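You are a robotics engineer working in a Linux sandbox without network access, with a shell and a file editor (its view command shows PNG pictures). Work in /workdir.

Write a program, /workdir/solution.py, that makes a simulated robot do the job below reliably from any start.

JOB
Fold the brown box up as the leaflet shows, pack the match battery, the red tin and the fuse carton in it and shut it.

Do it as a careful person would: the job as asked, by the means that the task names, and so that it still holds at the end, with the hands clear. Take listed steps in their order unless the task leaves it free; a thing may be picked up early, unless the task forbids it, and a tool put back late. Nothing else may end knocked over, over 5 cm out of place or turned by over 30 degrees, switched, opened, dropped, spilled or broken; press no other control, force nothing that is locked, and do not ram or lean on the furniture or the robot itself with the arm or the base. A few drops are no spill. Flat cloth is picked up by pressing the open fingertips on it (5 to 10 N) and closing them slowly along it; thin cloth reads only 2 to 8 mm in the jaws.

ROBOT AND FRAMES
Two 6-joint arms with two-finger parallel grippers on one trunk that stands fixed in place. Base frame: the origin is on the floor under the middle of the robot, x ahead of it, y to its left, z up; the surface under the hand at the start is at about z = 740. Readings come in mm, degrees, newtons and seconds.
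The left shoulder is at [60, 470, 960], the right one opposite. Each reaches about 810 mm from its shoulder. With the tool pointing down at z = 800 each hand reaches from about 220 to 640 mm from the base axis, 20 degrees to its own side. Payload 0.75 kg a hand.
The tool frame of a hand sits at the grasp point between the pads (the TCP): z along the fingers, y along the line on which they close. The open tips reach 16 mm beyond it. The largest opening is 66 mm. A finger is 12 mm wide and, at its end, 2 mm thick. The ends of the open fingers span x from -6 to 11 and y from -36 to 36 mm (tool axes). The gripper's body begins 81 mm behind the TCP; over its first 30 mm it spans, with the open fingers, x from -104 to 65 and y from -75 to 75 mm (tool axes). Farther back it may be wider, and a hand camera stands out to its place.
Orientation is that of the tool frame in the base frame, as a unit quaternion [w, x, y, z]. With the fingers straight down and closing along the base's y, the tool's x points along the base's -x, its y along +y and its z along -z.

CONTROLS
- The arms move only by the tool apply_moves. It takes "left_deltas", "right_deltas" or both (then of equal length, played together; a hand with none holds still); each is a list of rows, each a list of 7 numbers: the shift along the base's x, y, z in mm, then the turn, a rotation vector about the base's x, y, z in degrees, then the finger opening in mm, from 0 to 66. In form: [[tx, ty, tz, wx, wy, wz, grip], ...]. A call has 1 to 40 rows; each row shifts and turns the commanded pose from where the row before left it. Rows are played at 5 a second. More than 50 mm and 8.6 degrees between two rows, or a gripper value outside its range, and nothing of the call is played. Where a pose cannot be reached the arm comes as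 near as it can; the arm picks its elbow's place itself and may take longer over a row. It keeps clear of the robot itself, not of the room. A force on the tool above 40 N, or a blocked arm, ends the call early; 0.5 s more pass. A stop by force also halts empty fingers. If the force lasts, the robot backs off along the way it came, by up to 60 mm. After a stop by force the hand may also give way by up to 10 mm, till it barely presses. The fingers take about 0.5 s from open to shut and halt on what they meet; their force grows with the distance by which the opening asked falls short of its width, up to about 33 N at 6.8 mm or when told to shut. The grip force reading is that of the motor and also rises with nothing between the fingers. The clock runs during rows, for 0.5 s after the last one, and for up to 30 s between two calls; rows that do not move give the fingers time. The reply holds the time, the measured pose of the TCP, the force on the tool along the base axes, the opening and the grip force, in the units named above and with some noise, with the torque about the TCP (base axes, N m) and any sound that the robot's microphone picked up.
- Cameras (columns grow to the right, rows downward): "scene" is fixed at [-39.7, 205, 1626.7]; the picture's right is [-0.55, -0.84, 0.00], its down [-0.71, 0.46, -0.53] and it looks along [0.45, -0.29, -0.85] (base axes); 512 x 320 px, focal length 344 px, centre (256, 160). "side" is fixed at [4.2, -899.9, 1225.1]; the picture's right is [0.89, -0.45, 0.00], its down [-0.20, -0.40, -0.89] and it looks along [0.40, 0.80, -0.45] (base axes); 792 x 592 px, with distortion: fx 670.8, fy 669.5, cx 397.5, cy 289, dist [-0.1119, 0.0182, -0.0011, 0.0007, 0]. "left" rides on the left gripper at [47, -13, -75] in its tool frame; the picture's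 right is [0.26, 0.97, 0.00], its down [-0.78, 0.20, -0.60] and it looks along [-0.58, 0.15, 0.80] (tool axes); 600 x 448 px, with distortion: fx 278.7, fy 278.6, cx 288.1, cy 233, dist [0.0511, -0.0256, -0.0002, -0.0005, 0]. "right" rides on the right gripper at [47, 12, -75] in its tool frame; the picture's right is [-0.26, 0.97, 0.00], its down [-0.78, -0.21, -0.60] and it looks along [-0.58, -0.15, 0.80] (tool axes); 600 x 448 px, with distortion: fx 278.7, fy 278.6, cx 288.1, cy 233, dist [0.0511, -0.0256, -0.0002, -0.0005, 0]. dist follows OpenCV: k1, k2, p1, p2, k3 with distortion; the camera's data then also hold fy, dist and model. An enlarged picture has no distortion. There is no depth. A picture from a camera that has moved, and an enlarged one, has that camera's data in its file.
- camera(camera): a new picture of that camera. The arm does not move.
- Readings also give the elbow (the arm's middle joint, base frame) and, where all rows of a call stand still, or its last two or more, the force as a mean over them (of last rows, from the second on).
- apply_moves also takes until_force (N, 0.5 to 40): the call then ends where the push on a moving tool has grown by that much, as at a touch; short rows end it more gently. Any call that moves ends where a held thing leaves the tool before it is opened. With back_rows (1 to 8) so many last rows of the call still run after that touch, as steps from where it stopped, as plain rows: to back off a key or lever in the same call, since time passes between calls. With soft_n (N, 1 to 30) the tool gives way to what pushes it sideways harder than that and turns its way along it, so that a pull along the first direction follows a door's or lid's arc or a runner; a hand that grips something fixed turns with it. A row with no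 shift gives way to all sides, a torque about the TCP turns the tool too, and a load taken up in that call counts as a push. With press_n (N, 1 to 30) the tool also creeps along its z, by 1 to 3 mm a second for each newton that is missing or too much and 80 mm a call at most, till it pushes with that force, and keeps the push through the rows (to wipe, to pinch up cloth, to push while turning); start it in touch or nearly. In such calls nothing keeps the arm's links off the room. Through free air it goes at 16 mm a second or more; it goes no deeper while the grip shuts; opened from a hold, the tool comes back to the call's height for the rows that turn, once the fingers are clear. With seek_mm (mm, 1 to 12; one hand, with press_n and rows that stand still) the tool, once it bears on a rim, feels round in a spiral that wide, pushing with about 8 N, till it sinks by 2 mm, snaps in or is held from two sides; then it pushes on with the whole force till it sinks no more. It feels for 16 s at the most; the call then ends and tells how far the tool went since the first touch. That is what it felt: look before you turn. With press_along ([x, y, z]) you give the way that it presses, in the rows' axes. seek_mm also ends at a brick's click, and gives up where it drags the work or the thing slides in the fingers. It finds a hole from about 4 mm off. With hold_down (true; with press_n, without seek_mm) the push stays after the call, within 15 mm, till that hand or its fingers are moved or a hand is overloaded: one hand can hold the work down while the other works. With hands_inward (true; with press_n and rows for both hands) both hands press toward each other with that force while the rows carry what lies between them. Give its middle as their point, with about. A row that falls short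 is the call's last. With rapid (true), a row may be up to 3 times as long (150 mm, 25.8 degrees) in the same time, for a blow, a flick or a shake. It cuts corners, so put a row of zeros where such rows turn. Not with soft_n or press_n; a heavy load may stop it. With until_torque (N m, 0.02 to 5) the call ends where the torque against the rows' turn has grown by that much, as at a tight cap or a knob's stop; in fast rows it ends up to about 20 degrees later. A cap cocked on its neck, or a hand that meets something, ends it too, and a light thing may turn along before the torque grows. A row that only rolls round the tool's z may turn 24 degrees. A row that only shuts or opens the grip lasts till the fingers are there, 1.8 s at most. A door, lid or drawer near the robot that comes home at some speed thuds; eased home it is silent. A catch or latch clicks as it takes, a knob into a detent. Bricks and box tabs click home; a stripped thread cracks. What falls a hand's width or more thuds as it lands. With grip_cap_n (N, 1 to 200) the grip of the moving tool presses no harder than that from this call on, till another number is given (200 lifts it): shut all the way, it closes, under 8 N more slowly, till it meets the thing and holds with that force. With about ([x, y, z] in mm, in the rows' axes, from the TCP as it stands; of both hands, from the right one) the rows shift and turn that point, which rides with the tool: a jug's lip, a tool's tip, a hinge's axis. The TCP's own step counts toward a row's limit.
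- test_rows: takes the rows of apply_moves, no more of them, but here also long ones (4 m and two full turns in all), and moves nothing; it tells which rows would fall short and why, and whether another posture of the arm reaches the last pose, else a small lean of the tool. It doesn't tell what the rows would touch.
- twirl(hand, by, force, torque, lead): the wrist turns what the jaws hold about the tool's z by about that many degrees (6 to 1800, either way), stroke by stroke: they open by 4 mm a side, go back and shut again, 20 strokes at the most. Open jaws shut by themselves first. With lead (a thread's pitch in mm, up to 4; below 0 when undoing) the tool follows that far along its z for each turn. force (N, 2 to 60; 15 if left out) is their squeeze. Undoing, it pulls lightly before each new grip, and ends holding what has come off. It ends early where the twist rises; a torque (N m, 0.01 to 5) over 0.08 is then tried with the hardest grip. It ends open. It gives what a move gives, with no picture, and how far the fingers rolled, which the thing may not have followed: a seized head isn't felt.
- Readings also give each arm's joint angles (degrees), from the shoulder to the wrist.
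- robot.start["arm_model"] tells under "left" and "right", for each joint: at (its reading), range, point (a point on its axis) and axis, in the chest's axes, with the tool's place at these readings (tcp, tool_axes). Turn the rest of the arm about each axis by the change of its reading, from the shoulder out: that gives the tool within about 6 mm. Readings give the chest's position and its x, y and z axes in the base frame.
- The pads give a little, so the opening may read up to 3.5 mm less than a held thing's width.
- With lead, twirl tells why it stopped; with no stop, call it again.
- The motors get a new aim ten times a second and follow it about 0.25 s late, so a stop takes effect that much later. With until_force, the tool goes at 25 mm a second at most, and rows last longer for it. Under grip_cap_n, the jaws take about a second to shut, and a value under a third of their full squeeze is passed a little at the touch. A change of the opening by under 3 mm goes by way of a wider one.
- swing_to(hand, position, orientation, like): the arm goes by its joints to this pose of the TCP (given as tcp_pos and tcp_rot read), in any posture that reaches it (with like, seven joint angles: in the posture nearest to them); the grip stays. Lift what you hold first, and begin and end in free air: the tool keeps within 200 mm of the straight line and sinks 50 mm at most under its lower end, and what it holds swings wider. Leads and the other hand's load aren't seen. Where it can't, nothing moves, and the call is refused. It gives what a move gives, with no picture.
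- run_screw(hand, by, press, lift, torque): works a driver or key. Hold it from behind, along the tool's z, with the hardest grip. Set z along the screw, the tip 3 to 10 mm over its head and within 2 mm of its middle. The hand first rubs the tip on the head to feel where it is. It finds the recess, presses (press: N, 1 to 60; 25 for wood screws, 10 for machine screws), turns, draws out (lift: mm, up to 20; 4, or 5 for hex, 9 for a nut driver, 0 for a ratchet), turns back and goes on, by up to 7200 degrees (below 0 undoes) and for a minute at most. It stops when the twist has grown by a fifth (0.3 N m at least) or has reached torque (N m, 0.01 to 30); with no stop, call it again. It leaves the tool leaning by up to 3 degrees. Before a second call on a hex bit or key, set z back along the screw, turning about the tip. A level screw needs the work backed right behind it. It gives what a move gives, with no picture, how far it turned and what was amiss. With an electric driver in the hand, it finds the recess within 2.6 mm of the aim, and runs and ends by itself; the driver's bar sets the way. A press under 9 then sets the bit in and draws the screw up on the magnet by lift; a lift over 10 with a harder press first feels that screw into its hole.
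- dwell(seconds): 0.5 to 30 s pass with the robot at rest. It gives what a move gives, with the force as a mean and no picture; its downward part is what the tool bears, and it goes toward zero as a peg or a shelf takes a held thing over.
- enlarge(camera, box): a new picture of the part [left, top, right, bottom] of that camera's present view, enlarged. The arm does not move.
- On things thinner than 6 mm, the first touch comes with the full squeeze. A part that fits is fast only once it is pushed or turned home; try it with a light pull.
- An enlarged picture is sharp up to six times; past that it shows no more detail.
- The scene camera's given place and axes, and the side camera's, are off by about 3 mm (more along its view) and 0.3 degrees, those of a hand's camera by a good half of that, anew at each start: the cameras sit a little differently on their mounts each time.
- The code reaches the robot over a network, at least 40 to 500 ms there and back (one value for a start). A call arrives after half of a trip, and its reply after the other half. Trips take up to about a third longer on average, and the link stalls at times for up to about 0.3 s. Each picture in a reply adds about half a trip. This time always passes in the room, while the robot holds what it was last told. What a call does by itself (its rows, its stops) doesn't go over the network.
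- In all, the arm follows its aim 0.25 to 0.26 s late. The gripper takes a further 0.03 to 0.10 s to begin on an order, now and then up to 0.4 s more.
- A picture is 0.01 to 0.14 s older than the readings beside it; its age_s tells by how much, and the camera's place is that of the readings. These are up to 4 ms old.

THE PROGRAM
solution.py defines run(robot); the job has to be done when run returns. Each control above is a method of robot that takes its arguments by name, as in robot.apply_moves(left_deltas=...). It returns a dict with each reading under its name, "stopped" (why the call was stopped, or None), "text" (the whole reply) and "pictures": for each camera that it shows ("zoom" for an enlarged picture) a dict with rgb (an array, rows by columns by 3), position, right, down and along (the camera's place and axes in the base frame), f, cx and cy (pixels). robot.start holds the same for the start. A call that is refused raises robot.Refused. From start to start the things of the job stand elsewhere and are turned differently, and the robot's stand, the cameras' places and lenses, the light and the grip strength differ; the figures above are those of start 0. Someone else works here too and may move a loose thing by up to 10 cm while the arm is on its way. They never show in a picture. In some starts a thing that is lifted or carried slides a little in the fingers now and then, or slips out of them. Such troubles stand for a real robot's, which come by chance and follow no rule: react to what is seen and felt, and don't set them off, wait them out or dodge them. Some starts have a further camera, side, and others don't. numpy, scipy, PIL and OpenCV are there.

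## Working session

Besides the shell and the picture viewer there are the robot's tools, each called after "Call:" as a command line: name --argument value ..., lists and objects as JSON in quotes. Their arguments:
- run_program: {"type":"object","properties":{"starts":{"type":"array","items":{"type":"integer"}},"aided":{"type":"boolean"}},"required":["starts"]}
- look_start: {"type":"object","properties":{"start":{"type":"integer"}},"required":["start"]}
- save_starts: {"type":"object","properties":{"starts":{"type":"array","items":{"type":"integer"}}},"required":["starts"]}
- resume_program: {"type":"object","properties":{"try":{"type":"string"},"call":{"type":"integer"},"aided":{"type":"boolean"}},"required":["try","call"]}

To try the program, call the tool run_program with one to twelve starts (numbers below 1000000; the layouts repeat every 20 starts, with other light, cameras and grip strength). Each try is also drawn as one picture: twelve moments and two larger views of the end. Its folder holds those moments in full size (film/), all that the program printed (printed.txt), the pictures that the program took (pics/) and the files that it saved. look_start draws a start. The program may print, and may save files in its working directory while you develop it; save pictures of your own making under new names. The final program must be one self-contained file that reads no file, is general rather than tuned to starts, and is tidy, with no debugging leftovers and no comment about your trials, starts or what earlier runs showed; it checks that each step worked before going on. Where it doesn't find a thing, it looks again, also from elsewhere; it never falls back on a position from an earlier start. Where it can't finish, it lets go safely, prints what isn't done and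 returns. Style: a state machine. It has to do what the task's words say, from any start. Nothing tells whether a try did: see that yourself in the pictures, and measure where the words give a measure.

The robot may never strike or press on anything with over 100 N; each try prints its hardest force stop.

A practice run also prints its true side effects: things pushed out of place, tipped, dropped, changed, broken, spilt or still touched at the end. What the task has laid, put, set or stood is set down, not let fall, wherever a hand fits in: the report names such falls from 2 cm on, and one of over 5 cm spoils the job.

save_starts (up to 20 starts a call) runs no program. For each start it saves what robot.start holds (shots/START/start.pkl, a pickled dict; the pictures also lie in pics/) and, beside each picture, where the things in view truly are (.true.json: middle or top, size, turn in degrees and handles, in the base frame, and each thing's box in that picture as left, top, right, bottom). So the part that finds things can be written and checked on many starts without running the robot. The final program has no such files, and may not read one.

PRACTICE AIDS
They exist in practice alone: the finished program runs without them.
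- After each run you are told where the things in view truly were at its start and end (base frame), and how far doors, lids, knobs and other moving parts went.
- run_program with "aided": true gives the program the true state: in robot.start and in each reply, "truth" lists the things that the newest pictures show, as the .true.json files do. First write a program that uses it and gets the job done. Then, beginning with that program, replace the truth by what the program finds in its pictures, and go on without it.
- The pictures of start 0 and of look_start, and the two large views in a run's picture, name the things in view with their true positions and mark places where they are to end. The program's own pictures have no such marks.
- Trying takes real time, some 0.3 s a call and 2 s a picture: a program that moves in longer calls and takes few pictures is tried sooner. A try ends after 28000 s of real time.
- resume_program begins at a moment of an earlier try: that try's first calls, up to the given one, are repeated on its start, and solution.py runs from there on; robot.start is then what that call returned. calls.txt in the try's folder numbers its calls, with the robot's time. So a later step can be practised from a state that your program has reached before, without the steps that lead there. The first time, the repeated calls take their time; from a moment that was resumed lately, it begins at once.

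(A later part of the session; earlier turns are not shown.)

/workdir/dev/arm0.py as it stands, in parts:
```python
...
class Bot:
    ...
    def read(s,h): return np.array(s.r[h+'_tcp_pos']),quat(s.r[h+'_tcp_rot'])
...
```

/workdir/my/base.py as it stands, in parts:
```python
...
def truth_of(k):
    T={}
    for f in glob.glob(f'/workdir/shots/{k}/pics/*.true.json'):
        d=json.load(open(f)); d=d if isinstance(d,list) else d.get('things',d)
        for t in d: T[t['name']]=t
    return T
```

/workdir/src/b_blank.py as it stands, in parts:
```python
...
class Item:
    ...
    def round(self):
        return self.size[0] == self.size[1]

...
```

```bash
cd /workdir && cat src/f_pack.py src/z_dev.py
```

```text
# ---------------------------------------------------------------- packing

GRASP_HEIGHT = 4.0    # of the fingertips over an item's underside


def clearance(point, items):
    """How far a point lies from the nearest of some items, seen from above."""
    return min([-cv2.pointPolygonTest(np.float32(item.footprint[:, :2]), tuple(point[:2].tolist()), True)
                for item in items if item.centre is not None] + [np.inf])


def grasp(hand, item, others, pitches):
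    """The most upright way, and of those the roomiest, to hold an item across its width."""
    away = atan2(*(item.centre - hand.shoulder)[1::-1])
    yaws = away + vec(0, 30, -30, 60, -60, 90) if item.round else [away + wrap(item.yaw - away, 180)]
    point = item.centre + GRASP_HEIGHT * Z

    def room(turn):
        return min(20, *[clearance(point + side * turn[:, 1], others) for side in (-36, 36)])

    for pitch in pitches:
        turns = [hand.easiest(point, leaning(upright(level(yaw)), level(yaw), pitch)) for yaw in yaws]
        turns = [turn for turn in turns if all(hand.reaches(point + up * Z, turn) for up in (0, 70))]
        if turns:
            return max(turns, key=room)
    return None


def holds(hand):
    return 12 < hand.gap < 64 and hand.squeeze > 4


def pick_up(hand, item, turn, confirm):
    """Tells whether the item is in the hand."""
    point = item.centre + GRASP_HEIGHT * Z
    hand.travel(point + 60 * Z, turn, OPEN)
    confirm()
    hand.settle(point + 28 * Z, turn, within=2.5)
    hand.move(Goal(grip=item.size[1] + 20), Goal(point), step=12)
    note("around", hand)  #D
    hand.move(Goal(grip=0, rows=4), grip_cap_n=22)
    note("gripped", hand)  #D
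    return holds(hand)


def carry(hand, item, turn, spot, yaw, lift):
    """Lift the held item, take it over a spot, turned as told or end for end, and set it down.

    Tells whether it stayed in the hand.
    """
    point = spot + GRASP_HEIGHT * Z
    spins = range(-90, 91, 15) if item.round else [yaw - item.yaw + half for half in (0, 180)]
    choices = [(abs(wrap(spin)), about_z(spin) @ turn) for spin in spins]
    choices = [choice for choice in choices if all(hand.reaches(point + up * Z, choice[1], 1) for up in (0, lift))]
    if not choices:
        raise Trouble(f"the {item.name} cannot be set down there")
    turn = min(choices, key=lambda choice: choice[0])[1]
    hand.move(Goal(hand.at() + 30 * Z), step=20)
    if holds(hand):
        hand.move(Goal(vec(*hand.at()[:2], point[2] + lift)), Goal(point + lift * Z, turn), step=25)
    if holds(hand):
        hand.settle(point + 26 * Z, turn, within=3)
        hand.move(Goal(point + 4 * Z), Goal(point - Z), step=8)
    note("set", hand)  #D
    stayed = holds(hand)
    hand.bear(Goal(hand.at(), grip=min(OPEN, item.size[1] + 14), rows=3), grip_cap_n=FULL_GRIP)
    hand.rise(spot[2] + 80)
    return stayed


# ---------------------------------------------------------------- the lid

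class Lid:
    """The right hand raises the lid from behind and braces it, the left one tucks the flap in."""

    def __init__(self, link, box):
        self.left, self.right, self.box = link.left, link.right, box
        self.ahead = box.way(0, 1)

    def bent(self, back, lid, flap=None):
        return self.box.bent(back=back, lid=lid, flap=flap or self.box.angle["flap"])

    def on_lid(self, back, lid, distance):
        return self.bent(back, lid).on("lid", 0, PANELS["lid"].pivot[1] - distance, 0)

    def rolled(self, hand, roll):
        """Closing along the box's length, with the fingers pointing ahead by `roll`."""
        straight = hand.easiest(self.box.at(0, -60, 60), upright(self.box.way(1, 0)))
        return leaning(straight, self.ahead, roll)

    def finger(self, hand, gap, ahead):
        """The tip of the finger that is ahead (1) or behind (-1)."""
        return TIP + ahead * np.sign(self.rolled(hand, 0)[:, 1] @ self.ahead) * gap / 2 * Y

    def astride(self, hand, behind, ahead, **more):
        span = ahead - behind
        return Goal((ahead + behind) / 2, self.rolled(hand, atan2(span[2], span @ self.ahead)),
                    norm(span), **more)

    def hold_box(self):
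        hand, spot = self.left, self.box.at(-101.5, 46, 43)
        turn = leaning(hand.easiest(spot, upright(self.ahead)), -self.ahead, 50)
        hand.travel(spot + 45 * Z, turn, 26)
        hand.settle(spot + 30 * Z, turn, within=2.5)
        hand.move(Goal(spot), Goal(grip=0, rows=3), step=12)
        note("held", hand)  #D
        return hand.pinches

    def release_box(self):
        hand = self.left
        hand.bear(Goal(hand.at(), grip=20, rows=3))
        hand.move(Goal(hand.at() + self.box.way(0, 10, 14)), Goal(hand.at() + self.box.way(0, 80, 50)))

    def lift(self):
        """Raise the lid by its flap, far enough for it to stay off the table."""
        hand = self.right
        if not Crease(hand, self.box, "flap").pinch(self.box.angle["flap"], 18):
            raise Trouble("the flap was missed")

        def held(back, lid, flap):
            return Goal(self.bent(back, lid, flap).on("flap", 0, -301 - 19),
                        self.rolled(hand, 90 - back - lid - flap))

        arc = [held(8, 0, 82), held(20, 0, 72), held(33, 2, 64), held(45, 5, 60), held(56, 10, 58)]
        hand.move(*arc, step=20)
        note("lifted", hand)  #D
        hand.move(arc[3], arc[2], held(24, 0, 68), Goal(grip=36, rows=3), step=20)
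        hand.move(Goal(hand.at() + 55 * Z - 15 * self.ahead))
        note("let go", hand)  #D

    def polar(self, angle, radius):
        """The fingertips at an angle about the back wall's crease."""
        return Goal(self.box.at(0, -86.5 - radius * cos(angle), radius * sin(angle)))

    def raise_from_behind(self):
        """Get under the lid and push it up."""
        hand, turn = self.right, self.rolled(self.right, 62)
        start = self.box.at(0, -330, 34)
        hand.move(Goal(self.box.at(0, -345, 150), grip=0), Goal(start + 30 * Z, turn), step=40, swing=8)
        hand.settle(start, turn, within=3)
        note("behind", hand)  #D
        hand.move(*[self.polar(*spot) for spot in ((10, 192), (25, 188), (40, 184), (55, 180), (70, 172))],
                  step=15)
        note("raised", hand)  #D

    def push_back_wall(self):
        """Go down behind the raised lid and push the back wall upright."""
        hand = self.right
        hand.move(*[Goal(self.box.at(0, v, w)) for v, w in ((-160, 110), (-154, 60), (-146, 30))], step=15)
        note("low", hand)  #D
        hand.move(*[self.polar(angle, 60) for angle in (*range(32, 89, 8), 93)], step=5)
        note("back up", hand)  #D

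    def braced(self, lid, distance, height, **more):
        return self.astride(self.right, self.bent(90, lid).on("back", 0, -86.5 - height, 0),
                            self.on_lid(90, lid, distance), **more)

    def fold_over(self):
        hand = self.right
        tip, flatter = hand.at(), self.rolled(hand, 44)
        hand.move(Goal(tip, flatter), Goal(tip, flatter, 32, tool=self.finger(hand, 32, 1), rows=3))
        note("open", hand)  #D
        for state in ((45, 22, 34), (54, 35, 33), (61, 44, 32)):
            hand.move(self.braced(*state, rows=4), persist=True)
            note("fold", hand)  #D

    def tucking(self, lid, flap, farther=0):
        """`farther` makes up for the box giving way."""
        return self.astride(self.left, self.on_lid(90, lid, 143 - farther),
                            self.bent(90, lid, flap).on("flap", 0, -301 - 23, farther), rows=3)

    def pressing(self, lid, gap, **more):
        return Goal(self.on_lid(90, lid, 143), self.rolled(self.left, 0), gap,
                    tool=self.finger(self.left, gap, -1), **more)

    def tuck(self):
        hand, rest = self.left, self.box.angle["flap"]
        first = self.pressing(46, OPEN)
        hand.travel(first.point + 15 * Z, first.turn, OPEN, first.tool)
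        hand.settle(first.point, first.turn, first.tool, within=2.5)
        for goal in (self.pressing(56, OPEN, rows=3), self.pressing(66, OPEN, rows=3), self.tucking(66, rest - 12),
                     self.tucking(65, 82), self.tucking(65, 103, 5), self.tucking(66, 103, 12), self.tucking(78, 103, 12), self.tucking(80, 100, 3),
                     self.pressing(80, 36, rows=5), self.pressing(90, 36, rows=4)):
            hand.move(goal, persist=True)
            note("tuck", hand); note("   R", self.right)  #D
        hand.push(Goal(force=-15 * Z, rows=3))
        note("home", hand)  #D

    def withdraw(self):
        self.left.let_go(rise=5)
        self.left.rise(TABLE + 170)
        self.right.bear(Goal(self.right.at() + self.box.way(0, -8, 5), rows=2))
        self.right.move(Goal(self.right.at() + self.box.way(0, -90, 30)), Goal(self.box.at(0, -260, 170)))
        note("withdrawn", self.right)  #D

import pickle, os, json, sys
np.set_printoptions(precision=1, suppress=True, linewidth=220)
TRUE={'left side':'far side','right side':'near side','left front ear':'far front ear','right front ear':'near front ear','left back ear':'far back ear','right back ear':'near back ear','front wall':'front','wall top':'top','inner wall':'inner','back wall':'back','lid':'lid','left lid wing':'far wing','right lid wing':'near wing','lid flap':'flap'}
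OUT=open('dbg.txt','w'); DEV={'n':0,'ang':{},'job':None,'k':0,'last':{}}
def say(*a): print(*a,file=OUT,flush=True)
class Spy:
    def __init__(s,robot): s.r=robot; s.start=robot.start; s.Refused=robot.Refused; s.take(robot.start)
    def take(s,r):
        if 'clock' in r: DEV['clock']=r['clock']
        for t in r.get('truth',[]):
            if t['name'][10:] in TRUE: DEV['ang'][TRUE[t['name'][10:]]]=t['now']
            else: DEV[t['name']]=t
    def __getattr__(s,k):
        def f(**kw):
            r=getattr(s.r,k)(**kw); DEV['n']+=1; s.take(r)
            extra=[l for l in r['text'].split('\n') if not l.startswith(('left_','right_','chest','clock','left joints','right joints','stops so far','force stops'))]
            if extra and k=='apply_moves': say('   >>',DEV['n'],' | '.join(extra)[:240])
            return r
        return f
def short(n): return ''.join(w[0] for w in n.split()) if ' ' in n else n
def state(every=False):
    if 'brown box' not in DEV: return ''
    t=DEV['brown box']; a=DEV['ang']; ch={k:v for k,v in a.items() if abs(v-(0 if every else DEV['last'].get(k,0)))>1.5}; DEV['last'].update(ch)
    return ' '.join(f'{short(k)}:{v:.0f}' for k,v in ch.items())+f" | {t['centre'][0]:.0f} {t['centre'][1]:.0f} {t['yaw']%360-180:.0f}"+(f" tilt {t['tilt']}" if t['tilt'] else '')
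def note(tag,hand,tool=TIP):
    b=DEV['job'].box; say(DEV['n'],DEV.get('clock'),hand.name[0].upper(),tag,b.local(hand.at(tool)),'F',(hand.force@about_z(b.yaw)).round(),'g',hand.gap,hand.squeeze,state())
def crease_note(s,tag):
    h=s.hand; g=h.gap; M=np.array([s.out,s.axis,Z]); z=h.pose[1][:,2]; H=s.line
    say(DEV['n'],DEV.get('clock'),' ',tag,'in',(M@(h.at(s.inner(g))-H))[::2],'out',(M@(h.at(s.outer(g))-H))[::2],'phi %.0f'%atan2(z@s.out,-z[2]),'F',(M@h.force).round(),'g',g,h.squeeze,state())
Crease.note=crease_note
def slim(v): return dict(rgb=cv2.imencode('.png',v.rgb)[1],hand=v.hand and v.hand.name,**{k:getattr(v,k,None) for k in('focal','middle','distortion','place','axes','joints')})
def keep(job,views,box,guess=None):
    DEV['k']+=1; g=guess or job.box
    pickle.dump(dict(views=[slim(v) for v in views],box=box and vars(box),guess=vars(g),loose=job.loose,errors=[h.errors for h in job.sight.hands],doubt=job.sight.doubt,truth=(DEV.get('brown box'),dict(DEV['ang']))),open(f"look{DEV['k']:02d}.pkl",'wb'))
    say(DEV['n'],DEV.get('clock'),f"LOOK {DEV['k']}",'FAILED' if not box else ' '.join(f'{short(k)}:{v:.0f}' for k,v in box.angle.items() if v)+f' | {box.centre[0]:.1f} {box.centre[1]:.1f} {box.yaw:.1f}','  TRUE',state(True))
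    if guess: say('  L',job.left.errors,'\n  R',job.right.errors)
def item_note(job,it,score,view):
    t=DEV.get(it.name); DEV['k']+=1; pickle.dump(dict(views=[slim(view)],item=vars(it),errors=[h.errors for h in job.sight.hands]),open(f"item{DEV['k']:02d}.pkl",'wb'))
    say(DEV['n'],'SPOT',DEV['k'],it.name,'%.2f'%score,it.centre,'%.0f'%wrap(it.yaw,180),*(['TRUE',t['centre'],wrap(t['yaw']+90*('batt' in it.name),180),t.get('tilt')] if t else []))
def checkpoint(job,state):
    say('=====',DEV['n'],DEV.get('clock'),state.name)
    pickle.dump(dict(state=state.name,box=vars(job.box),seen=[h.name for h in job.seen_by],loose=job.loose,items=[vars(i) for i in job.items],errors=[h.errors for h in job.sight.hands],doubt=job.sight.doubt,clear=job.link.clear_height,mount=[(job.sight.mount[h].place,job.sight.mount[h].axes) for h in job.sight.hands],cams=list(job.link.robot.start['pictures'])),open(f"cp{DEV['n']+BASE:04d}.pkl",'wb'))
    return state.name==STOP
BASE=0; STOP=None; RESUME=None
def run(robot):
    global BASE
    spy=Spy(robot); state=State.FIND
    if RESUME:
        BASE=RESUME[1]; C=pickle.load(open(f'/workdir/runs/{RESUME[0]}/cp{BASE:04d}.pkl','rb')); S=pickle.load(open(f"/workdir/runs/{RESUME[0]}/start.pkl",'rb'))
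        r=spy.dwell(seconds=.5) if 'left_tcp_pos' not in robot.start else robot.start
        spy.start={**S,**{k:v for k,v in r.items() if k!='pictures'}}
    pickle.dump({k:v for k,v in spy.start.items()},open('start.pkl','wb'))
    job=DEV['job']=Job(spy)
    if RESUME:
        state=State[C['state']]; job.box=Box(**C['box']); job.seen_by=[getattr(job,n) for n in C['seen']]; job.loose=C['loose']
        for i,d in zip(job.items,C['items']): i.centre,i.yaw=d['centre'],d['yaw']
        job.left.errors,job.right.errors=C['errors']; job.sight.doubt=C['doubt']; job.link.clear_height=C['clear']
        for h,m in zip(job.sight.hands,C['mount']): job.sight.mount[h].place,job.sight.mount[h].axes=m
    job.run(state)
```

```bash
cd /workdir && cat src/g_job.py
```

```text
# ---------------------------------------------------------------- the job

class State(Enum):
    FIND = "find the blank"
    MAKE_ROOM = "make room for folding"
    FAR_SIDE = "raise the far side wall"
    NEAR_SIDE = "raise the near side wall"
    EARS = "turn the four ears in"
    CREASE_INNER = "crease the inner wall"
    FRONT = "roll the front wall over and lock it"
    FAR_WING = "raise the far wing"
    NEAR_WING = "raise the near wing"
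    FLAP = "raise the flap"
    PACK = "pack the battery, the tin and the carton"
    SHUT = "shut the lid"
    DONE = "done"


MOST_TRIES = {State.MAKE_ROOM: 12, State.PACK: 16}
USUAL_TRIES = 6

# Where the box must stand (x, y, yaw) for the hands to reach what they work on.
FAR_STATION, NEAR_STATION = (335, -200, 0), (380, -230, 0)
FRONT_STATION, LID_STATION = (368, 0, -5), (370, 40, 8)
WORK_ZONE = (560, 215)       # the box and the hands need the table short of this x and y
PARKING = [vec(x, 268, TABLE) for x in range(270, 531, 10)]
RESTING = {"left": vec(290, 340, TABLE + 190), "right": vec(290, -480, TABLE + 190)}
EARS = ("near back ear", "far back ear", "far front ear", "near front ear")
FRONT = ("front", "top", "inner")

# To learn a hand's errors: where on the blank it looks, from which side, how far off and how high,
# and how the picture is turned.
LEARNING_VIEWS = [(-70, 0, 40, 380, 0), (60, 70, 140, 300, 55), (-200, 70, 120, 240, 80),
                  (-70, 0, 240, 280, -80), (-200, -70, 140, 300, -50), (100, -70, 120, 230, -20),
                  (-70, 180, 60, 330, 30)]


class Job:
    """Each state is the method of its name, and returns the state that comes next."""

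    def __init__(self, robot):
        self.link = Link(robot)
        self.left, self.right = self.link.left, self.link.right
        self.sight = Sight(self.link)
        self.box = Box(vec(370, -130, TABLE), 0)
        self.seen_by = []         # the hands that have seen the box since it was last touched
        self.loose = []           # the panels that were worked on since then
        self.locked = False
        self.items = [Item("match battery", (96, 34, 19), "plain", (0, -38)),
                      Item("red tin", (50, 50, 22), "red", (-42, 22)),
                      Item("fuse carton", (62, 42, 21), "yellow", (38, 22))]

    def run(self, state=State.FIND):
        tries, reason = Counter(), ""
        while state is not State.DONE and tries[state] < MOST_TRIES.get(state, USUAL_TRIES):
            tries[state] += 1
            if checkpoint(self, state): return  #D
            try:
                state = getattr(self, state.name.lower())()
            except (Trouble, self.link.robot.Refused) as trouble:
                say("TROUBLE", trouble)  #D
                reason = f" ({trouble})"
                self.seen_by = []
                with suppress(Trouble):
                    self.let_go()
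        with suppress(Trouble):
            self.let_go()
            self.rest(self.left)
            self.rest(self.right)
        if state is State.DONE:
            print("The box is folded, packed and shut.")
        else:
            left = list(State)[list(State).index(state):-1]
            print(f"Not done{reason}: " + "; ".join(step.value for step in left))

    # ------------------------------------------------------------ what the states share

    def let_go(self):
        for hand in (self.left, self.right):
            if hand.at()[2] < self.link.clear_height - 30 or hand.squeeze > 4:
                hand.let_go(min(OPEN, hand.gap + 22))
                hand.rise(self.link.clear_height)

    def rest(self, hand):
        spot = RESTING[hand.name]
        if norm(hand.at() - spot) > 60:
            hand.travel(spot, hand.easiest(spot, upright(-X)), OPEN)

    def other(self, hand):
        return self.left if hand is self.right else self.right

    def touched(self, *panels, **angles):
        """The box has been handled: it may have shifted, and these panels have moved."""
        self.box = self.box.bent(**angles)
        self.seen_by, self.loose = [], list(dict.fromkeys([*self.loose, *panels, *angles]))

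    def survey(self, hand, name, attempt):
        """Two pictures of the box, from either side of a panel's crease."""
        box, panel = self.box, PANELS[name]
        middle, pivot = box.at(0, -70), box.at(*panel.pivot)
        out = about_z(40 * attempt) @ box.way(*panel.outward)
        eyes = [(middle - 80 * out + 370 * Z, middle), (pivot + 50 * out + 340 * Z, (middle + pivot) / 2)]
        self.rest(self.other(hand))
        return [self.sight.view_from(hand, eye, target, box.way(0, 1)) for eye, target in eyes]

    def look(self, hands, name):
        """Find out how the box stands now, unless these hands have seen that."""
        if all(hand in self.seen_by for hand in hands):
            return
        for attempt in range(3):
            views = [view for hand in hands for view in self.survey(hand, name, attempt)]
            if attempt:
                _, self.box = search(self.box, views + self.sight.fixed_views(), 300, range(-90, 91, 6), 8)
            _, box = search(self.box, views, 130, range(-24, 25, 3), 4)
            box = self.sight.fit(box, views, self.loose)
            keep(self, views, box)  #D
            if box:
                self.box, self.seen_by, self.loose = box, list(hands), []
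                self.link.clear_height = np.concatenate(box.corners())[:, 2].max(initial=TABLE + 55) + 30
                return
        raise Trouble("the box is not to be seen")

    def confirmer(self, hand, thing):
        return lambda: self.sight.confirm(hand, thing)

    def slide(self, x, y, yaw):
        hand, box, there = self.right, self.box, self.box.moved((x, y), yaw)
        for v in (-30, 30, -110, -200):
            turn = hand.easiest(box.at(0, v), upright(box.way(1, 0)))
            if (hand.reaches(box.at(0, v), turn, 6)
                    and hand.reaches(there.at(0, v), about_z(yaw - box.yaw) @ turn, 6)):
                self.rest(self.left)
                press_on(hand, box.at(0, v, CARD), turn, OPEN, 18, self.confirmer(hand, box))
                self.box = there
                self.touched()
                drag(hand, box, there.centre, yaw, turn, 18)
                return
        raise Trouble("the box lies out of reach")

    def bring(self, station, name, hands):
        """Have the box stand at a station, seen by these hands."""
        for slack in (1, 1.5, 2):
            self.look(self.seen_by or [self.right], name)
            if (norm(self.box.centre[:2] - station[:2]) < 14 * slack
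                    and abs(self.box.yaw - station[2]) < 5 * slack):
                self.look(hands, name)
                return
            self.slide(*station)
            self.look(hands, name)
        raise Trouble("the box does not slide")

    def stand(self, name, station, enough, hold=None, squash=None, along=0):
        """Fold a panel up until it keeps at least the angle `enough`. Tells whether it does."""
        self.look(self.seen_by or [self.right], name)
        if self.box.angle[name] < enough:
            self.bring(station, name, [self.right])
            rest, crease = self.box.angle[name], Crease(self.right, self.box, name, along)
            crease.land(rest, self.confirmer(self.right, self.box))
            self.touched(name)
            if (rest >= LYING or crease.break_in()) and crease.stand_up(rest < LYING):
                self.touched(**{name: enough + 6})
                if hold:
                    crease.overbend(47, hold)
                if squash:
                    crease.squash(squash)
            crease.leave()
            self.look([self.right], name)
        return self.box.angle[name] >= enough

    def scan_items(self, items, attempt):
        """Look for items over the whole table."""
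        self.rest(self.right)
        across = about_z(25 * attempt) @ Y
        views = [self.sight.view_from(self.left, vec(x, y, TABLE + 370), vec(x + 50, y - 30, TABLE), across)
                 for x, y in ((270, 200 - 100 * attempt), (460, 200 - 100 * attempt))]
        views += self.sight.fixed_views()
        for item in items:
            item.centre = vec(430, 130, TABLE)
            score, found = search(item, views, 330, [0] if item.round else range(0, 180, 15), 4)
            item.centre, item.yaw = found.centre, found.yaw
            say("scan", item.name, "%.2f" % score, item.centre, item.yaw)  #D

    def spot(self, item, view, radius):
        """Tells whether a view shows an item within a radius of where it was, and notes its place."""
        _, found = search(item, [view], radius, [0] if item.round else range(0, 180, 10), 3)
        found.centre[2] = TABLE + CARD * self.inside(found, 0)
        score, found = search(found, [view], 12, [0] if item.round else range(-8, 9, 2), 1)
        item_note(self, found, score, view)  #D
        if score > .5:
            item.centre, item.yaw = found.centre, wrap(found.yaw, 180)
        return score > .5

    def locate(self, item):
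        for attempt in range(4):
            if attempt or item.centre is None:
                self.scan_items([item], max(0, attempt - 1))
            self.rest(self.right)
            eye = item.centre + vec(-30, 0, 260)
            if self.spot(item, self.sight.view_from(self.left, eye, item.centre, Y), 130):
                return
        raise Trouble(f"the {item.name} is not to be seen")

    def inside(self, item, margin):
        """Whether an item lies on the box's floor, by a margin clear of its walls."""
        return bool(np.all(abs(self.box.local(item.footprint)[:, :2]) < vec(101.5, 83) - margin))

    def others(self, item):
        return [other for other in self.items if other is not item and other.centre is not None]

    def move_item(self, item, turn, spot, yaw, lift):
        if not pick_up(self.left, item, turn, self.confirmer(self.left, item)):
            raise Trouble(f"the {item.name} was missed")
        if carry(self.left, item, turn, spot, yaw, lift):
            item.centre, item.yaw = spot, yaw
        else:
            item.centre = vec(*self.left.at()[:2], TABLE)
            self.locate(item)

    def park(self, item):
        """Put an item aside, well within reach; one that lies too far to be gripped is drawn nearer."""
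        hand, others = self.left, self.others(item)
        turn = grasp(hand, item, others, (0, 8, 16))
        if turn is not None:
            spot = max(PARKING, key=lambda spot: min(clearance(spot, others), 220) - norm(spot - item.centre) / 20)
            self.move_item(item, turn, spot, 0, 34)
            return
        top, home = item.centre + item.size[2] * Z, unit((hand.shoulder - item.centre) * [1, 1, 0])
        turn = hand.leaned_to_reach([top, top + 60 * Z], upright(-home))
        press_on(hand, top, turn, 16, 12, self.confirmer(hand, item))
        nearer = item.centre + home * (norm((hand.shoulder - item.centre)[:2]) - 550)
        drag(hand, item, nearer, item.yaw, turn, 12)
        item.centre = nearer

    # ------------------------------------------------------------ the states

    def find(self):
        """Find the blank, and learn each hand's errors from several pictures of it."""
        self.sight.forget()
        views = self.sight.fixed_views() + [self.sight.picture(hand) for hand in (self.left, self.right)]
        _, box = search(Box(vec(370, -130, TABLE), 0), views, 320, range(-180, 180, 4), 7)
        views = []
        for hand in (self.left, self.right):
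            self.rest(self.other(hand))
            for v, side, distance, height, spin in LEARNING_VIEWS:
                target = box.at(0, v)
                back = about_z(side) @ unit((hand.shoulder - target) * [1, 1, 0])
                views.append(self.sight.view_from(hand, target + distance * back + height * Z, target,
                                                  about_z(spin) @ box.way(0, 1)))
        found = self.sight.fit(box, views, reaches=(50, 40, 30, 20, 12, 8, 5, 5))
        keep(self, views, found, box)  #D
        if not found:
            raise Trouble("the blank is not to be seen")
        self.box, self.seen_by = found, [self.left, self.right]
        return State.MAKE_ROOM

    def make_room(self):
        self.bring(FAR_STATION, "far side", [self.right])
        if any(item.centre is None for item in self.items):
            self.scan_items(self.items, 0)
        for item in sorted(self.items, key=lambda item: norm(item.centre - self.left.shoulder)):
            if np.any(np.all(item.footprint[:, :2] < WORK_ZONE, 1)):
                self.locate(item)
                self.park(item)
                return State.MAKE_ROOM
        return State.FAR_SIDE

    def far_side(self):
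        done = self.stand("far side", FAR_STATION, 78, hold=.5, squash=163)
        return State.NEAR_SIDE if done else State.FAR_SIDE

    def near_side(self):
        done = self.stand("near side", NEAR_STATION, 78, hold=.5, squash=163)
        return State.EARS if done else State.NEAR_SIDE

    def ears(self):
        self.bring(NEAR_STATION, "front", [self.right, self.left])
        ears = [name for name in EARS if self.box.angle[name] < 70]
        if not ears:
            return State.CREASE_INNER
        self.sight.confirm(self.left, self.box)
        pin(self.left, self.box.at(0, 184, CARD), self.box.way(0, -1), 42, OPEN)
        self.touched()
        for name in ears:
            self.box.angle[name] = twist_ear(self.right, self.box, name)
        self.left.let_go()
        done = all(self.box.angle[name] >= 70 for name in EARS)
        return State.CREASE_INNER if done else State.EARS

    def crease_inner(self):
        done = self.stand("inner", NEAR_STATION, 33)
        return State.FRONT if done else State.CREASE_INNER

    def front(self):
        self.bring(FRONT_STATION, "front", [self.left, self.right])
        roll = Roll(self.link, self.box)
        self.sight.confirm(self.right, self.box)
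        pin(self.right, self.box.at(0, -35, CARD), self.box.way(0, 1), 30, 18)
        self.touched(front=50, top=30, inner=75)
        roll.push_up()
        rolled = roll.roll_over()
        self.right.let_go()
        self.right.rise(TABLE + 90)
        if rolled and roll.lock():
            self.box, self.loose = self.box.bent(front=90, top=80, inner=100), ["front"]
        self.left.let_go(20, 2)
        self.left.let_go(40, 0)
        self.left.rise(TABLE + 110)
        self.look([self.right], "front")
        return State.FAR_WING if self.box.angle["front"] > 78 else State.FRONT

    def far_wing(self):
        done = self.stand("far wing", FRONT_STATION, 80, hold=.5, squash=163)
        return State.NEAR_WING if done else State.FAR_WING

    def near_wing(self):
        done = self.stand("near wing", LID_STATION, 80, hold=.5, squash=163)
        return State.FLAP if done else State.NEAR_WING

    def flap(self):
        done = self.stand("flap", LID_STATION, 58, hold=.5)
        return State.PACK if done else State.FLAP

    def pack(self):
        self.bring(LID_STATION, "base", [self.left])
        for item in self.items:
            if not self.inside(item, 6):
                self.locate(item)
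                turn = grasp(self.left, item, self.others(item), (0, 8))
                if turn is None:
                    self.park(item)
                elif not self.inside(item, 6):
                    self.move_item(item, turn, self.box.at(*item.berth, CARD), self.box.yaw, 64)
                return State.PACK
        view = self.sight.view_from(self.left, self.box.at(-20, 20, 300), self.box.centre, self.box.way(1, 0))
        for item in self.items:
            if not self.spot(item, view, 90):
                self.locate(item)
        self.touched()
        return State.SHUT if all(self.inside(item, 6) for item in self.items) else State.PACK

    def shut(self):
        self.look([self.left, self.right], "flap")
        lid = Lid(self.link, self.box)
        if not lid.hold_box():
            raise Trouble("the side wall was missed")
        self.touched("back", "lid")
        lid.lift()
        lid.raise_from_behind()
        lid.push_back_wall()
        lid.fold_over()
        lid.release_box()
        lid.tuck()
        lid.withdraw()
        self.touched(back=88, lid=91, flap=88)
        self.look([self.left], "base")
        return State.DONE


def run(robot):
    Job(robot).run()
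```

```bash
cd /workdir && ls src_prevision && grep -n "def pinch_wall" -A60 src_prevision/e_fold.py | head -120; cat src_prevision/t*.py | head -120
```

```text
a_geom.py
b_blank.py
c_arm.py
d_sight.py
e_fold.py
f_pack.py
t1.py
t2.py
t3.py
t4.py
t5.py
t6.py
t7.py
t8.py
z_dev.py
246:def pinch_wall(hand, box, name, along=0.0, height=10):
247-    """Take hold of a wall that stands, which also sets it upright."""
248-    crease = Crease(hand, box, name, along)
249-    lean = crease.length * cos(box.angle[name]) / 2 * crease.out
250-    hand.travel(crease.line + lean + 62 * Z, crease.turn(0), 50)
251-    hand.settle(crease.line + lean + 58 * Z, crease.turn(0), within=4)
252-    hand.move(Goal(crease.line + lean + height * Z), Goal(crease.line + height * Z, grip=20),
253-              Goal(grip=0, rows=2), step=20)
254-    crease.note("pinched")  #D
255-    return crease
256-
257-
258-def pin(hand, spot, toward, lean, gap):
259-    """Press the card onto the table with both fingertips."""
260-    turn = leaning(upright(toward), toward, lean)
261-    hand.travel(spot + 70 * Z, turn, gap)
262-    hand.settle(spot + 9 * Z, turn, within=3)
263-    hand.push(Goal(spot + 2 * Z), Goal(force=-20 * Z, rows=2))
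264-    note("pinned", hand)  #D
265-
266-
267-def roll_front(hand, box, along=45):
268-    """Push the front wall up by its inner wall, roll that over the ears and pinch it home."""
269-    out = box.way(0, 1)
270-    straight = hand.easiest(box.at(0, 86, 20), upright(box.way(1, 0)))
271-    side = np.sign(straight[:, 1] @ out)
272-
273-    def bent(front, top, inner):
274-        state = box.moved(box.centre, box.yaw)
275-        state.angle.update(front=front, top=top, inner=inner)
276-        return state
277-
278-    def pushing(angles, lean, gap, press=0):
279-        return Goal(bent(*angles).on("inner", along, 186, 0), leaning(straight, -out, lean), gap,
280-                    -press * Z, tool=TIP - side * gap / 2 * Y)
281-
282-    def astride(angles, height, press):
283-        span = bent(*angles).on("front", along, 86.5 + height, 0) - bent(*angles).on("inner", along, 186, 0)
284-        return pushing(angles, atan2(-span[2], span @ out), norm(span), press)
285-
286-    first = pushing((0, 0, box.angle["inner"]), 42, 0)
287-    first.point = first.point + 22 * out
288-    hand.travel(first.point, first.turn, 0, first.tool)
289-    hand.settle(first.point, first.turn, first.tool, within=3)
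290-    note("behind", hand, first.tool)  #D
291-    hand.move(pushing((0, 0, 52), 42, 0), pushing((15, 5, 62), 42, 0),
292-              *[pushing((15 + 5 * k, 9, 70 + 1.4 * k), 42 - 2.2 * k, 4.8 * k) for k in range(1, 11)],
293-              step=5, swing=3)
294-    def show(): note("roll", hand, TIP - side * hand.gap / 2 * Y)
295-    show()
296-    for ang, h, press in (((78, 8, 82), 42, 3), ((90, 8, 82), 42, 3), ((91, 8, 100), 38, 6), ((91, 8, 115), 32, 8), ((91, 10, 128), 25, 8), ((91, 15, 135), 20, 8), ((91, 30, 130), 17, 6), ((91, 50, 120), 14, 3), ((91, 70, 110), 12, 0)):
297-        g = astride(ang, h, press); g.rows = 3
298-        hand.push(g, persist=True); say(ang, box.local(g.point), g.grip)
299-        show()
300-    hand.push(Goal(grip=0, rows=3)); show()
def run(robot):
    link=setup(robot,15); L,R=link.left,link.right
    L.travel(vec(300,400,950),upright(-X))
    box=true_box(); slide_blank(R,box,box.at(0,-40,3),vec(340,-110,0)-box.centre*[1,1,0]); note('slid',R)
    c=raise_panel(R,'far side',-40); c.overbend(47,5); carry_box(R,true_box(),(405,-140),0); note('carried',R); c.leave()
    c=raise_panel(R,'near side'); c.overbend(47,5); carry_box(R,true_box(),(360,-140),0); note('carried',R); c.leave()
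    zoom(link,true_box().at(0,0,30),w=140)
def run(robot):
    link=setup(robot,15); L,R=link.left,link.right
    link.robot.camera(camera='scene')
    c=Crease(R,true_box(),'far side',-20); c.land(75); c.stand_up(75); c.squash(141,4); c.leave()
    for n in('far back ear','near back ear','near front ear','far front ear'):
        link.robot.camera(camera='scene'); fold_ear(R,true_box(),n,142,4)
    zoom(link,true_box().at(0,0,30),w=140)
def run(robot):
    link=setup(robot,15); L,R=link.left,link.right
    look=lambda: link.robot.camera(camera='scene')
    look(); c=Crease(R,true_box(),'near side'); R.grip=0; c.squash(165); c.leave()
    look(); c=pinch_wall(R,true_box(),'far side',-20); c.squash(160); c.leave()
    look(); c=pinch_wall(R,true_box(),'near side'); carry_box(R,true_box(),(400,-155),0); c.leave()
    zoom(link,true_box().at(0,0,30),w=140)
def run(robot):
    link=setup(robot,15); L,R=link.left,link.right
    look=lambda: link.robot.camera(camera='scene')
    look(); c=pinch_wall(R,true_box(),'near side'); carry_box(R,true_box(),(375,-225),0); c.leave()
    look(); b=true_box(); R.travel(vec(330,-350,850),upright(Y))
    pin(L,b.at(0,184,3),b.way(0,-1),42,OPEN)
    for n in('near back ear','far back ear','far front ear','near front ear'):
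        twist_ear(R,b,n)
    L.bear(Goal(L.at()+4*Z,rows=2)); L.rise(830); L.travel(vec(300,250,900),upright(-Y))
    look(); c=pinch_wall(R,true_box(),'near side'); carry_box(R,true_box(),(340,-30),8); c.leave()
    R.travel(vec(330,-300,900),upright(Y))
    zoom(link,true_box().at(0,0,30),w=140); note('end')
def run(robot):
    link=setup(robot,15); L,R=link.left,link.right; L.grip=0
    look=lambda: link.robot.camera(camera='scene')
    look(); b=true_box()
    L.push(Goal(grip=0,rows=5),grip_cap_n=8); note('light',L)
    R.push(Goal(b.at(-84,81,57)))
    for f in(36,46,56,66):
        R.bear(Goal(R.at(),force=-25*Z,rows=2)); R.push(Goal(force=-f*Z),Goal(force=-f*Z,rows=2)); note('press %d'%f,R)
    R.bear(Goal(R.at()+10*Z,rows=2)); R.rise(850); note('off',L)
    L.bear(Goal(L.at()+2*Z,grip=20,rows=2),grip_cap_n=200); note('open',L)
    L.bear(Goal(L.at(),grip=50,rows=2)); note('open',L)
def run(robot):
    link=setup(robot,15); L,R=link.left,link.right
    look=lambda: link.robot.camera(camera='scene')
    look(); b=true_box()
    R.travel(vec(350,-330,860),upright(Y))
    c=pinch_wall(L,b,'front',height=24); carry_box(L,b,(385,-10),3); c.leave(); L.travel(vec(300,250,900),upright(-Y))
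    look(); c=raise_panel(R,'near wing'); c.overbend(47,.5); c.squash(163); c.leave()
    look(); c=raise_panel(R,'flap'); c.overbend(47,.5); c.leave()
    R.travel(vec(250,-400,900),upright(Y))
    zoom(link,true_box().at(0,-150,30),w=150); note('end')
def run(robot):
    link=setup(robot,15); L,R=link.left,link.right
    look=lambda: link.robot.camera(camera='scene')
    look(); b=true_box()
    c=pinch_wall(L,b,'near side',along=-45); carry_box(L,b,(365,35),0); c.leave()
    for it in ITEMS:
        look(); b=true_box(); true_item(it,740.3); turn=next(grasps(L,it)); say(it.name,pick_up(L,it,turn),L.force)
        put_down(L,it,turn,b.at(*it.berth[:2],CARD+2.3),[b.yaw]); say(b.local(vec(*DEV[it.name]['centre'])))
    L.travel(vec(300,250,900),upright(-Y))
    zoom(link,true_box().at(0,-100,30),w=150); note('end')
SHOW=['back','lid','flap','far wing','near wing','top','far side','near side']
def run(robot):
    link=setup(robot,15); L,R=link.left,link.right; L.offsets[1]+=.33
    look=lambda: link.robot.camera(camera='scene')
    look(); lid=Lid(link,true_box()); lid.tuck()
    L.bear(Goal(L.at()+5*Z,rows=2)); L.rise(900); look(); note('L off')
    R.bear(Goal(R.at()+5*Z-8*Y,rows=2)); R.move(Goal(R.at()+50*Z-60*Y)); look(); note('R off')
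    zoom(link,true_box().at(0,0,30),w=130); R.stay(5); look(); note('end')
```

```bash
cd /workdir && grep -v agree runs/067_start9/dbg.txt | cut -c1-200 | head -40; ls my; cat my/base.py
```

```text
===== 0 0.0 FIND
36 68.9 LOOK 1  | 418.1 -153.0 -31.4   TRUE  | 422 -148 -31
  L [-0.5 -0.6 -0.3  3.8  0.   1.3  0.4  1.5 -2.7 -1.8 -0.8 -1.  -0.  -0.1  0.   1. ] 
  R [-0.3  0.1  0.1 -0.4  1.5  1.4 -0.1 -1.2  1.3 -0.9  0.1  0.1  0.  -0.2 -0.   0.5]
===== 36 68.9 MAKE_ROOM
40 79.3 R pressed [ -0.7 -32.7   4. ] F [-1. -4. 11.] g 65.7 0.1  | 422 -148 -31
41 81.3 R dragged [47.   2.6  3.8] F [10.  7. 17.] g 65.8 0.1  | 401 -162 -29
42 83.3 R dragged [ 22.2 -13.4   3.6] F [ 9.  7. 13.] g 65.5 0.0  | 381 -176 -27
43 85.6 R dragged [ -2.8 -32.7   4. ] F [ 6.  5. 15.] g 65.6 0.0  | 362 -194 -25
50 97.0 LOOK 2  | 357.7 -199.3 -25.9   TRUE  | 362 -195 -25
54 106.3 R pressed [  0.3 -33.2   4.2] F [-3. -5. 16.] g 65.3 0.2  | 362 -195 -25
55 108.6 R dragged [  7.  -33.6   4. ] F [10.  5. 18.] g 66.2 0.1  | 356 -196 -25
56 111.0 R dragged [ -1.5 -31.7   3.9] F [ 6. -1. 20.] g 66.2 0.0  | 355 -196 -25
63 122.2 LOOK 3  | 351.5 -200.9 -25.4   TRUE  | 355 -196 -25
70 134.1 R pressed [ -1.7 -32.4   4.8] F [-1. -3.  9.] g 66.1 0.1  | 355 -196 -25
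71 136.1 R dragged [  2.7 -33.8   4.2] F [ 8.  7. 16.] g 66.2 0.3  | 353 -197 -24
72 138.6 R dragged [ -5.6 -31.8   4.2] F [ 4. -3. 25.] g 66.2 0.0  | 353 -197 -24
79 150.0 LOOK 4  | 348.3 -203.0 -24.7   TRUE  | 352 -198 -24
TROUBLE the box does not slide
===== 79 150.0 MAKE_ROOM
83 158.7 LOOK 5  | 348.5 -202.6 -24.8   TRUE  | 352 -198 -24
89 165.3 R pressed [ -0.6 -29.6   4.5] F [-1. -3. 14.] g 66.0 0.1  | 352 -198 -24
90 167.3 R dragged [  2.7 -31.    4.3] F [ 8.  2. 16.] g 66.2 0.1  | 351 -198 -24
91 169.7 R dragged [ -5.9 -29.    4.4] F [ 1. -4. 25.] g 66.2 0.5  | 351 -198 -24
92 170.9 R dragged [ -3.3 -29.2   4.4] F [-7.  0. 21.] g 66.2 0.1  | 351 -198 -24
99 182.2 LOOK 6  | 347.3 -202.6 -24.4   TRUE  | 351 -198 -24
103 191.5 R pressed [ -0.1 -31.7   4.3] F [-2. -3. 14.] g 66.0 0.0  | 351 -198 -24
104 193.5 R dragged [  2.8 -32.9   4.3] F [-4.  2. 16.] g 66.1 0.0  | 351 -198 -24
105 195.9 R dragged [ -3.4 -30.7   4.2] F [ 3. -2. 20.] g 66.1 0.1  | 351 -198 -24
106 197.6 R dragged [ -0.7 -32.    4. ] F [-5.  2. 22.] g 66.0 0.3  | 353 -198 -23
113 208.8 LOOK 7  | 349.5 -203.0 -23.4   TRUE  | 353 -198 -23
117 218.5 R pressed [ -0.6 -31.1   4.6] F [-0.  0. 11.] g 66.0 0.0  | 353 -198 -23
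118 220.5 R dragged [ -1.6 -30.5   4.4] F [ 5.  0. 18.] g 66.1 0.1  | 351 -198 -23
119 222.9 R dragged [  4.6 -33.    4.4] F [-1.  2. 15.] g 66.0 0.0  | 351 -198 -23
120 224.1 R dragged [  1.5 -32.3   4.4] F [ 8. -0. 17.] g 66.1 0.1  | 349 -198 -23
127 235.4 LOOK 8  | 345.6 -202.9 -22.9   TRUE  | 349 -198 -23
TROUBLE the box does not slide
===== 127 235.4 MAKE_ROOM
131 243.9 LOOK 9  | 345.3 -202.1 -23.0   TRUE  | 349 -198 -23
135 248.6 R pressed [  0.3 -30.9   4.4] F [ 1.  1. 13.] g 66.0 0.1  | 349 -197 -23
a.png
b1.py
b2.py
b3.py
base.py
cal.py
cal2.py
cal_004_start15.pkl
cal_004_start18.pkl
f1.py
g1.py
geo.py
kq.py
kq2.py
lay.py
leaf.png
outl.py
rect.png
rect.py
scenes_a.png
scenes_b.png
slot.py
stat.py
stiff.py
stiff2.py
stiff3.py
t.py
top.py
v1.py
v2.py
import pickle,sys,time,glob,json
exec(''.join(open(f'/workdir/src/{f}').read() for f in('a_geom.py','b_blank.py','c_arm.py','d_sight.py')))
np.set_printoptions(precision=2,suppress=True,linewidth=200)
class FakeRobot:
    def __init__(s,start): s.start=start
def box_of(truth):
    T={t['name']:t for t in truth}; t=T['brown box']
    return Box(vec(*t['centre'][:2],740),t['yaw']%360-180)
def truth_of(k):
    T={}
    for f in glob.glob(f'/workdir/shots/{k}/pics/*.true.json'):
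        d=json.load(open(f)); d=d if isinstance(d,list) else d.get('things',d)
        for t in d: T[t['name']]=t
    return T
```

```bash
cd /workdir && grep -n "def carry_box" -A14 -r src_prevision/ | cut -d- -f3- | head -30; cat > my/things.py <<'E'
exec(open('/workdir/my/base.py').read())
for k in range(20):
    T=truth_of(k)
    print(k,' | '.join(f"{n[:9]} {np.round(t.get('centre',t.get('top')))[:2]} {t.get('yaw',0):.0f}" for n,t in T.items() if not n.startswith('brown box ') and not n.startswith('brown box:') and 'now' not in t))
print([t for n,t in T.items() if 'leaf' in n])
E
python3 my/things.py
```

```text
src_prevision/e_fold.py:235:def carry_box(hand, box, centre, yaw):
    """With the hand holding one of its walls, slide the box to a new place."""
    place, turn = hand.pose
    change, moved = about_z(yaw - box.yaw), box.moved(centre, yaw)
    point, turn = moved.centre + change @ (place - box.centre), change @ turn
    hand.reckon(hand.load())
    hand.move(Goal(point, turn, tool=(0, 0, 0)), step=16, swing=3)
    return moved



def pinch_wall(hand, box, name, along=0.0, height=10):
    """Take hold of a wall that stands, which also sets it upright."""
    crease = Crease(hand, box, name, along)
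    lean = crease.length * cos(box.angle[name]) / 2 * crease.out
0 brown box [ 327. -145.] 159 | match bat [519. 178.] 97 | red tin [451.  98.] 135 | fuse cart [327. 149.] -114
1 brown box [ 462. -164.] 178 | match bat [319. 148.] -50 | red tin [488. 269.] -146 | fuse cart [520.  76.] -30
2 brown box [ 322. -166.] 169 | match bat [558. 130.] -164 | red tin [435.  80.] 169 | fuse cart [427. 231.] -15
3 brown box [385. -55.] 163 | match bat [336. 195.] 171 | red tin [445. 331.] -166 | fuse cart [617.  95.] -134
4 brown box [ 363. -121.] 158 | match bat [261. 126.] -57 | red tin [470. 124.] 22 | fuse cart [563.  92.] 99
5 brown box [ 286. -191.] -164 | match bat [261. 189.] 19 | red tin [385.  86.] -81 | fuse cart [470. 131.] 71
6 brown box [ 337. -123.] 159 | match bat [333. 186.] 7 | red tin [429. 151.] -1 | fuse cart [506. 171.] -179
7 brown box [ 311. -202.] -174 | match bat [366. 228.] 105 | red tin [369.  91.] 26 | fuse cart [461.  89.] -163
8 brown box [ 348. -199.] 160 | match bat [484. 245.] 120 | red tin [374. 103.] 156 | fuse cart [557.  69.] -101 | leaflet [ 665. -235.] -94
9 brown box [ 422. -148.] 149 | match bat [602. 150.] 8 | red tin [600.  40.] 56 | fuse cart [468. 115.] -58
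10 brown box [350. -61.] -161 | match bat [272. 212.] -79 | red tin [384. 270.] 26 | fuse cart [525. 226.] -41
11 brown box [ 363. -181.] -177 | match bat [284. 152.] 46 | red tin [423.  96.] 8 | fuse cart [409. 205.] 145
12 brown box [ 329. -128.] 164 | match bat [487. 190.] 143 | red tin [362. 131.] 22 | fuse cart [583.  68.] -135
13 brown box [ 311. -270.] -180 | match bat [381. 145.] 28 | red tin [346.  19.] -180 | fuse cart [515. -48.] 100 | leaflet [ 700. -315.] -83
14 brown box [ 288. -121.] 166 | match bat [254. 297.] -5 | red tin [275. 155.] 15 | fuse cart [390. 178.] 43 | leaflet [632. -68.] -94
15 brown box [316.  -6.] 174 | match bat [346. 224.] -81 | red tin [516. 372.] 127 | fuse cart [517. 255.] 170
16 brown box [ 486. -243.] -180 | match bat [323. 105.] 88 | red tin [508.  18.] 37 | fuse cart [536. 133.] 169
17 brown box [ 431. -230.] 159 | match bat [319. 161.] -108 | red tin [365.  40.] -36 | fuse cart [468.  88.] -73
18 brown box [356.  -1.] 179 | match bat [269. 285.] -75 | red tin [438. 291.] 45 | fuse cart [584. 311.] -160
19 brown box [ 361. -204.] 159 | match bat [320.  86.] -1 | red tin [470. 134.] 169 | fuse cart [525.  46.] 128
[]
```

```bash
cd /workdir && grep -v agree runs/067_start13/dbg.txt | cut -c1-200 | head -50; cat runs/067_start13/printed.txt | head
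```

```text
===== 0 0.0 FIND
36 71.8 LOOK 1  | 314.4 -269.0 0.4   TRUE  | 311 -270 0
  L [ 0.5 -0.2 -0.2 -1.6 -1.1  4.4 -2.3  2.2 -0.8 -0.3  0.6 -0.9 -0.1  0.  -0.   0.3] 
  R [-1.  -0.1 -0.1  3.9  0.4  2.8  2.6 -2.3  0.5 -0.7 -1.9  0.2  0.1  0.1  0.   0.6]
===== 36 71.8 MAKE_ROOM
40 77.9 R pressed [ -3.9 -31.4   4.1] F [-0.  1. 13.] g 66.2 0.0  | 311 -270 0
   >> 41 stopped in row 7 (right hand): the force on the tool passed its limit at 40 N (the readings are from after the stop); the commanded pose is now the measured one
41 79.8 R dragged [-12.  -63.3   4.2] F [-1. -1. -0.] g 66.1 0.5  | 323 -237 0
42 81.4 R dragged [ -3.  -31.8   3.8] F [ -5. -10.  18.] g 66.2 0.0  | 331 -211 -1
49 92.5 LOOK 2  | 332.6 -210.6 -0.4   TRUE  | 330 -212 -1
scan match battery 0.60 [382. 150. 740.] 120.0
scan red tin 0.29 [346.  22. 740.] 0.0
scan fuse carton 0.54 [518. -42. 740.] 105.0
59 SPOT 3 match battery 0.90 [385. 147. 740.] -60 TRUE [381.0, 145.0, 749.0] -62.0 0
   glance 0.92 [ 0. -2.  0.]
63 121.3 L around [ 50.1 358.1   5.7] F [-1.  1.  2.] g 54.0 0.0  | 330 -212 -1
64 123.3 L gripped [ 50.  358.4   4.2] F [-4.  3.  4.] g 33.7 21.3  | 330 -212 -1
69 130.1 L set [ 45.3 477.3   4.2] F [-3.  2.  4.] g 33.7 20.8  | 330 -212 -1
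===== 71 133.3 MAKE_ROOM
73 SPOT 4 red tin 0.79 [348.  22. 740.] 0 TRUE [346.0, 19.0, 751.0] 0.0 0
   glance 0.86 [0. 0. 0.]
77 140.1 L around [ 13.4 234.2   3.5] F [-0.  1.  2.] g 65.7 0.0  | 330 -212 -1
78 142.1 L gripped [ 12.5 234.8   1. ] F [-6.  9.  4.] g 48.8 21.2  | 330 -212 -1
84 150.2 L set [195.4 479.4   4.4] F [-3.  1.  2.] g 48.8 20.8  | 330 -212 -1
===== 86 152.6 MAKE_ROOM
88 SPOT 5 fuse carton 0.84 [517. -44. 740.] -81 TRUE [515.0, -48.0, 750.0] -80.0 0
TROUBLE the left hand cannot reach [517. -44. 761.]
===== 88 157.4 MAKE_ROOM
94 174.9 LOOK 6  | 332.6 -210.5 -0.4   TRUE  | 330 -212 -1
99 SPOT 7 fuse carton 0.79 [517. -44. 740.] -81 TRUE [515.0, -48.0, 750.0] -80.0 0
TROUBLE the left hand cannot reach [517. -44. 761.]
===== 99 194.9 MAKE_ROOM
105 212.4 LOOK 8  | 331.9 -210.6 -0.4   TRUE  | 330 -212 -1
110 SPOT 9 fuse carton 0.82 [518. -44. 740.] -81 TRUE [515.0, -48.0, 750.0] -80.0 0
TROUBLE the left hand cannot reach [518. -44. 761.]
===== 110 232.3 MAKE_ROOM
116 250.0 LOOK 10  | 332.0 -210.6 -0.4   TRUE  | 330 -212 -1
121 SPOT 11 fuse carton 0.81 [517. -44. 740.] -81 TRUE [515.0, -48.0, 750.0] -80.0 0
TROUBLE the left hand cannot reach [517. -44. 761.]
===== 121 270.2 MAKE_ROOM
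127 287.6 LOOK 12  | 332.1 -210.2 -0.4   TRUE  | 330 -212 -1
132 SPOT 13 fuse carton 0.79 [517. -44. 740.] -81 TRUE [515.0, -48.0, 750.0] -80.0 0
TROUBLE the left hand cannot reach [517. -44. 761.]
===== 132 307.6 MAKE_ROOM
138 325.2 LOOK 14  | 331.8 -210.0 -0.5   TRUE  | 330 -212 -1
143 SPOT 15 fuse carton 0.81 [517. -44. 740.] -81 TRUE [515.0, -48.0, 750.0] -80.0 0
TROUBLE the left hand cannot reach [517. -44. 761.]
===== 143 345.2 MAKE_ROOM
149 362.7 LOOK 16  | 331.4 -210.1 -0.4   TRUE  | 330 -212 -1
154 SPOT 17 fuse carton 0.80 [517. -44. 740.] -81 TRUE [515.0, -48.0, 750.0] -80.0 0
Not done (the left hand cannot reach [517. -44. 761.]): make room for folding; raise the far side wall; raise the near side wall; turn the four ears in; crease the inner wall; roll the front wall over and lock it; raise the far wing; raise the near wing; raise the flap; pack the battery, the tin and the carton; shut the lid
```

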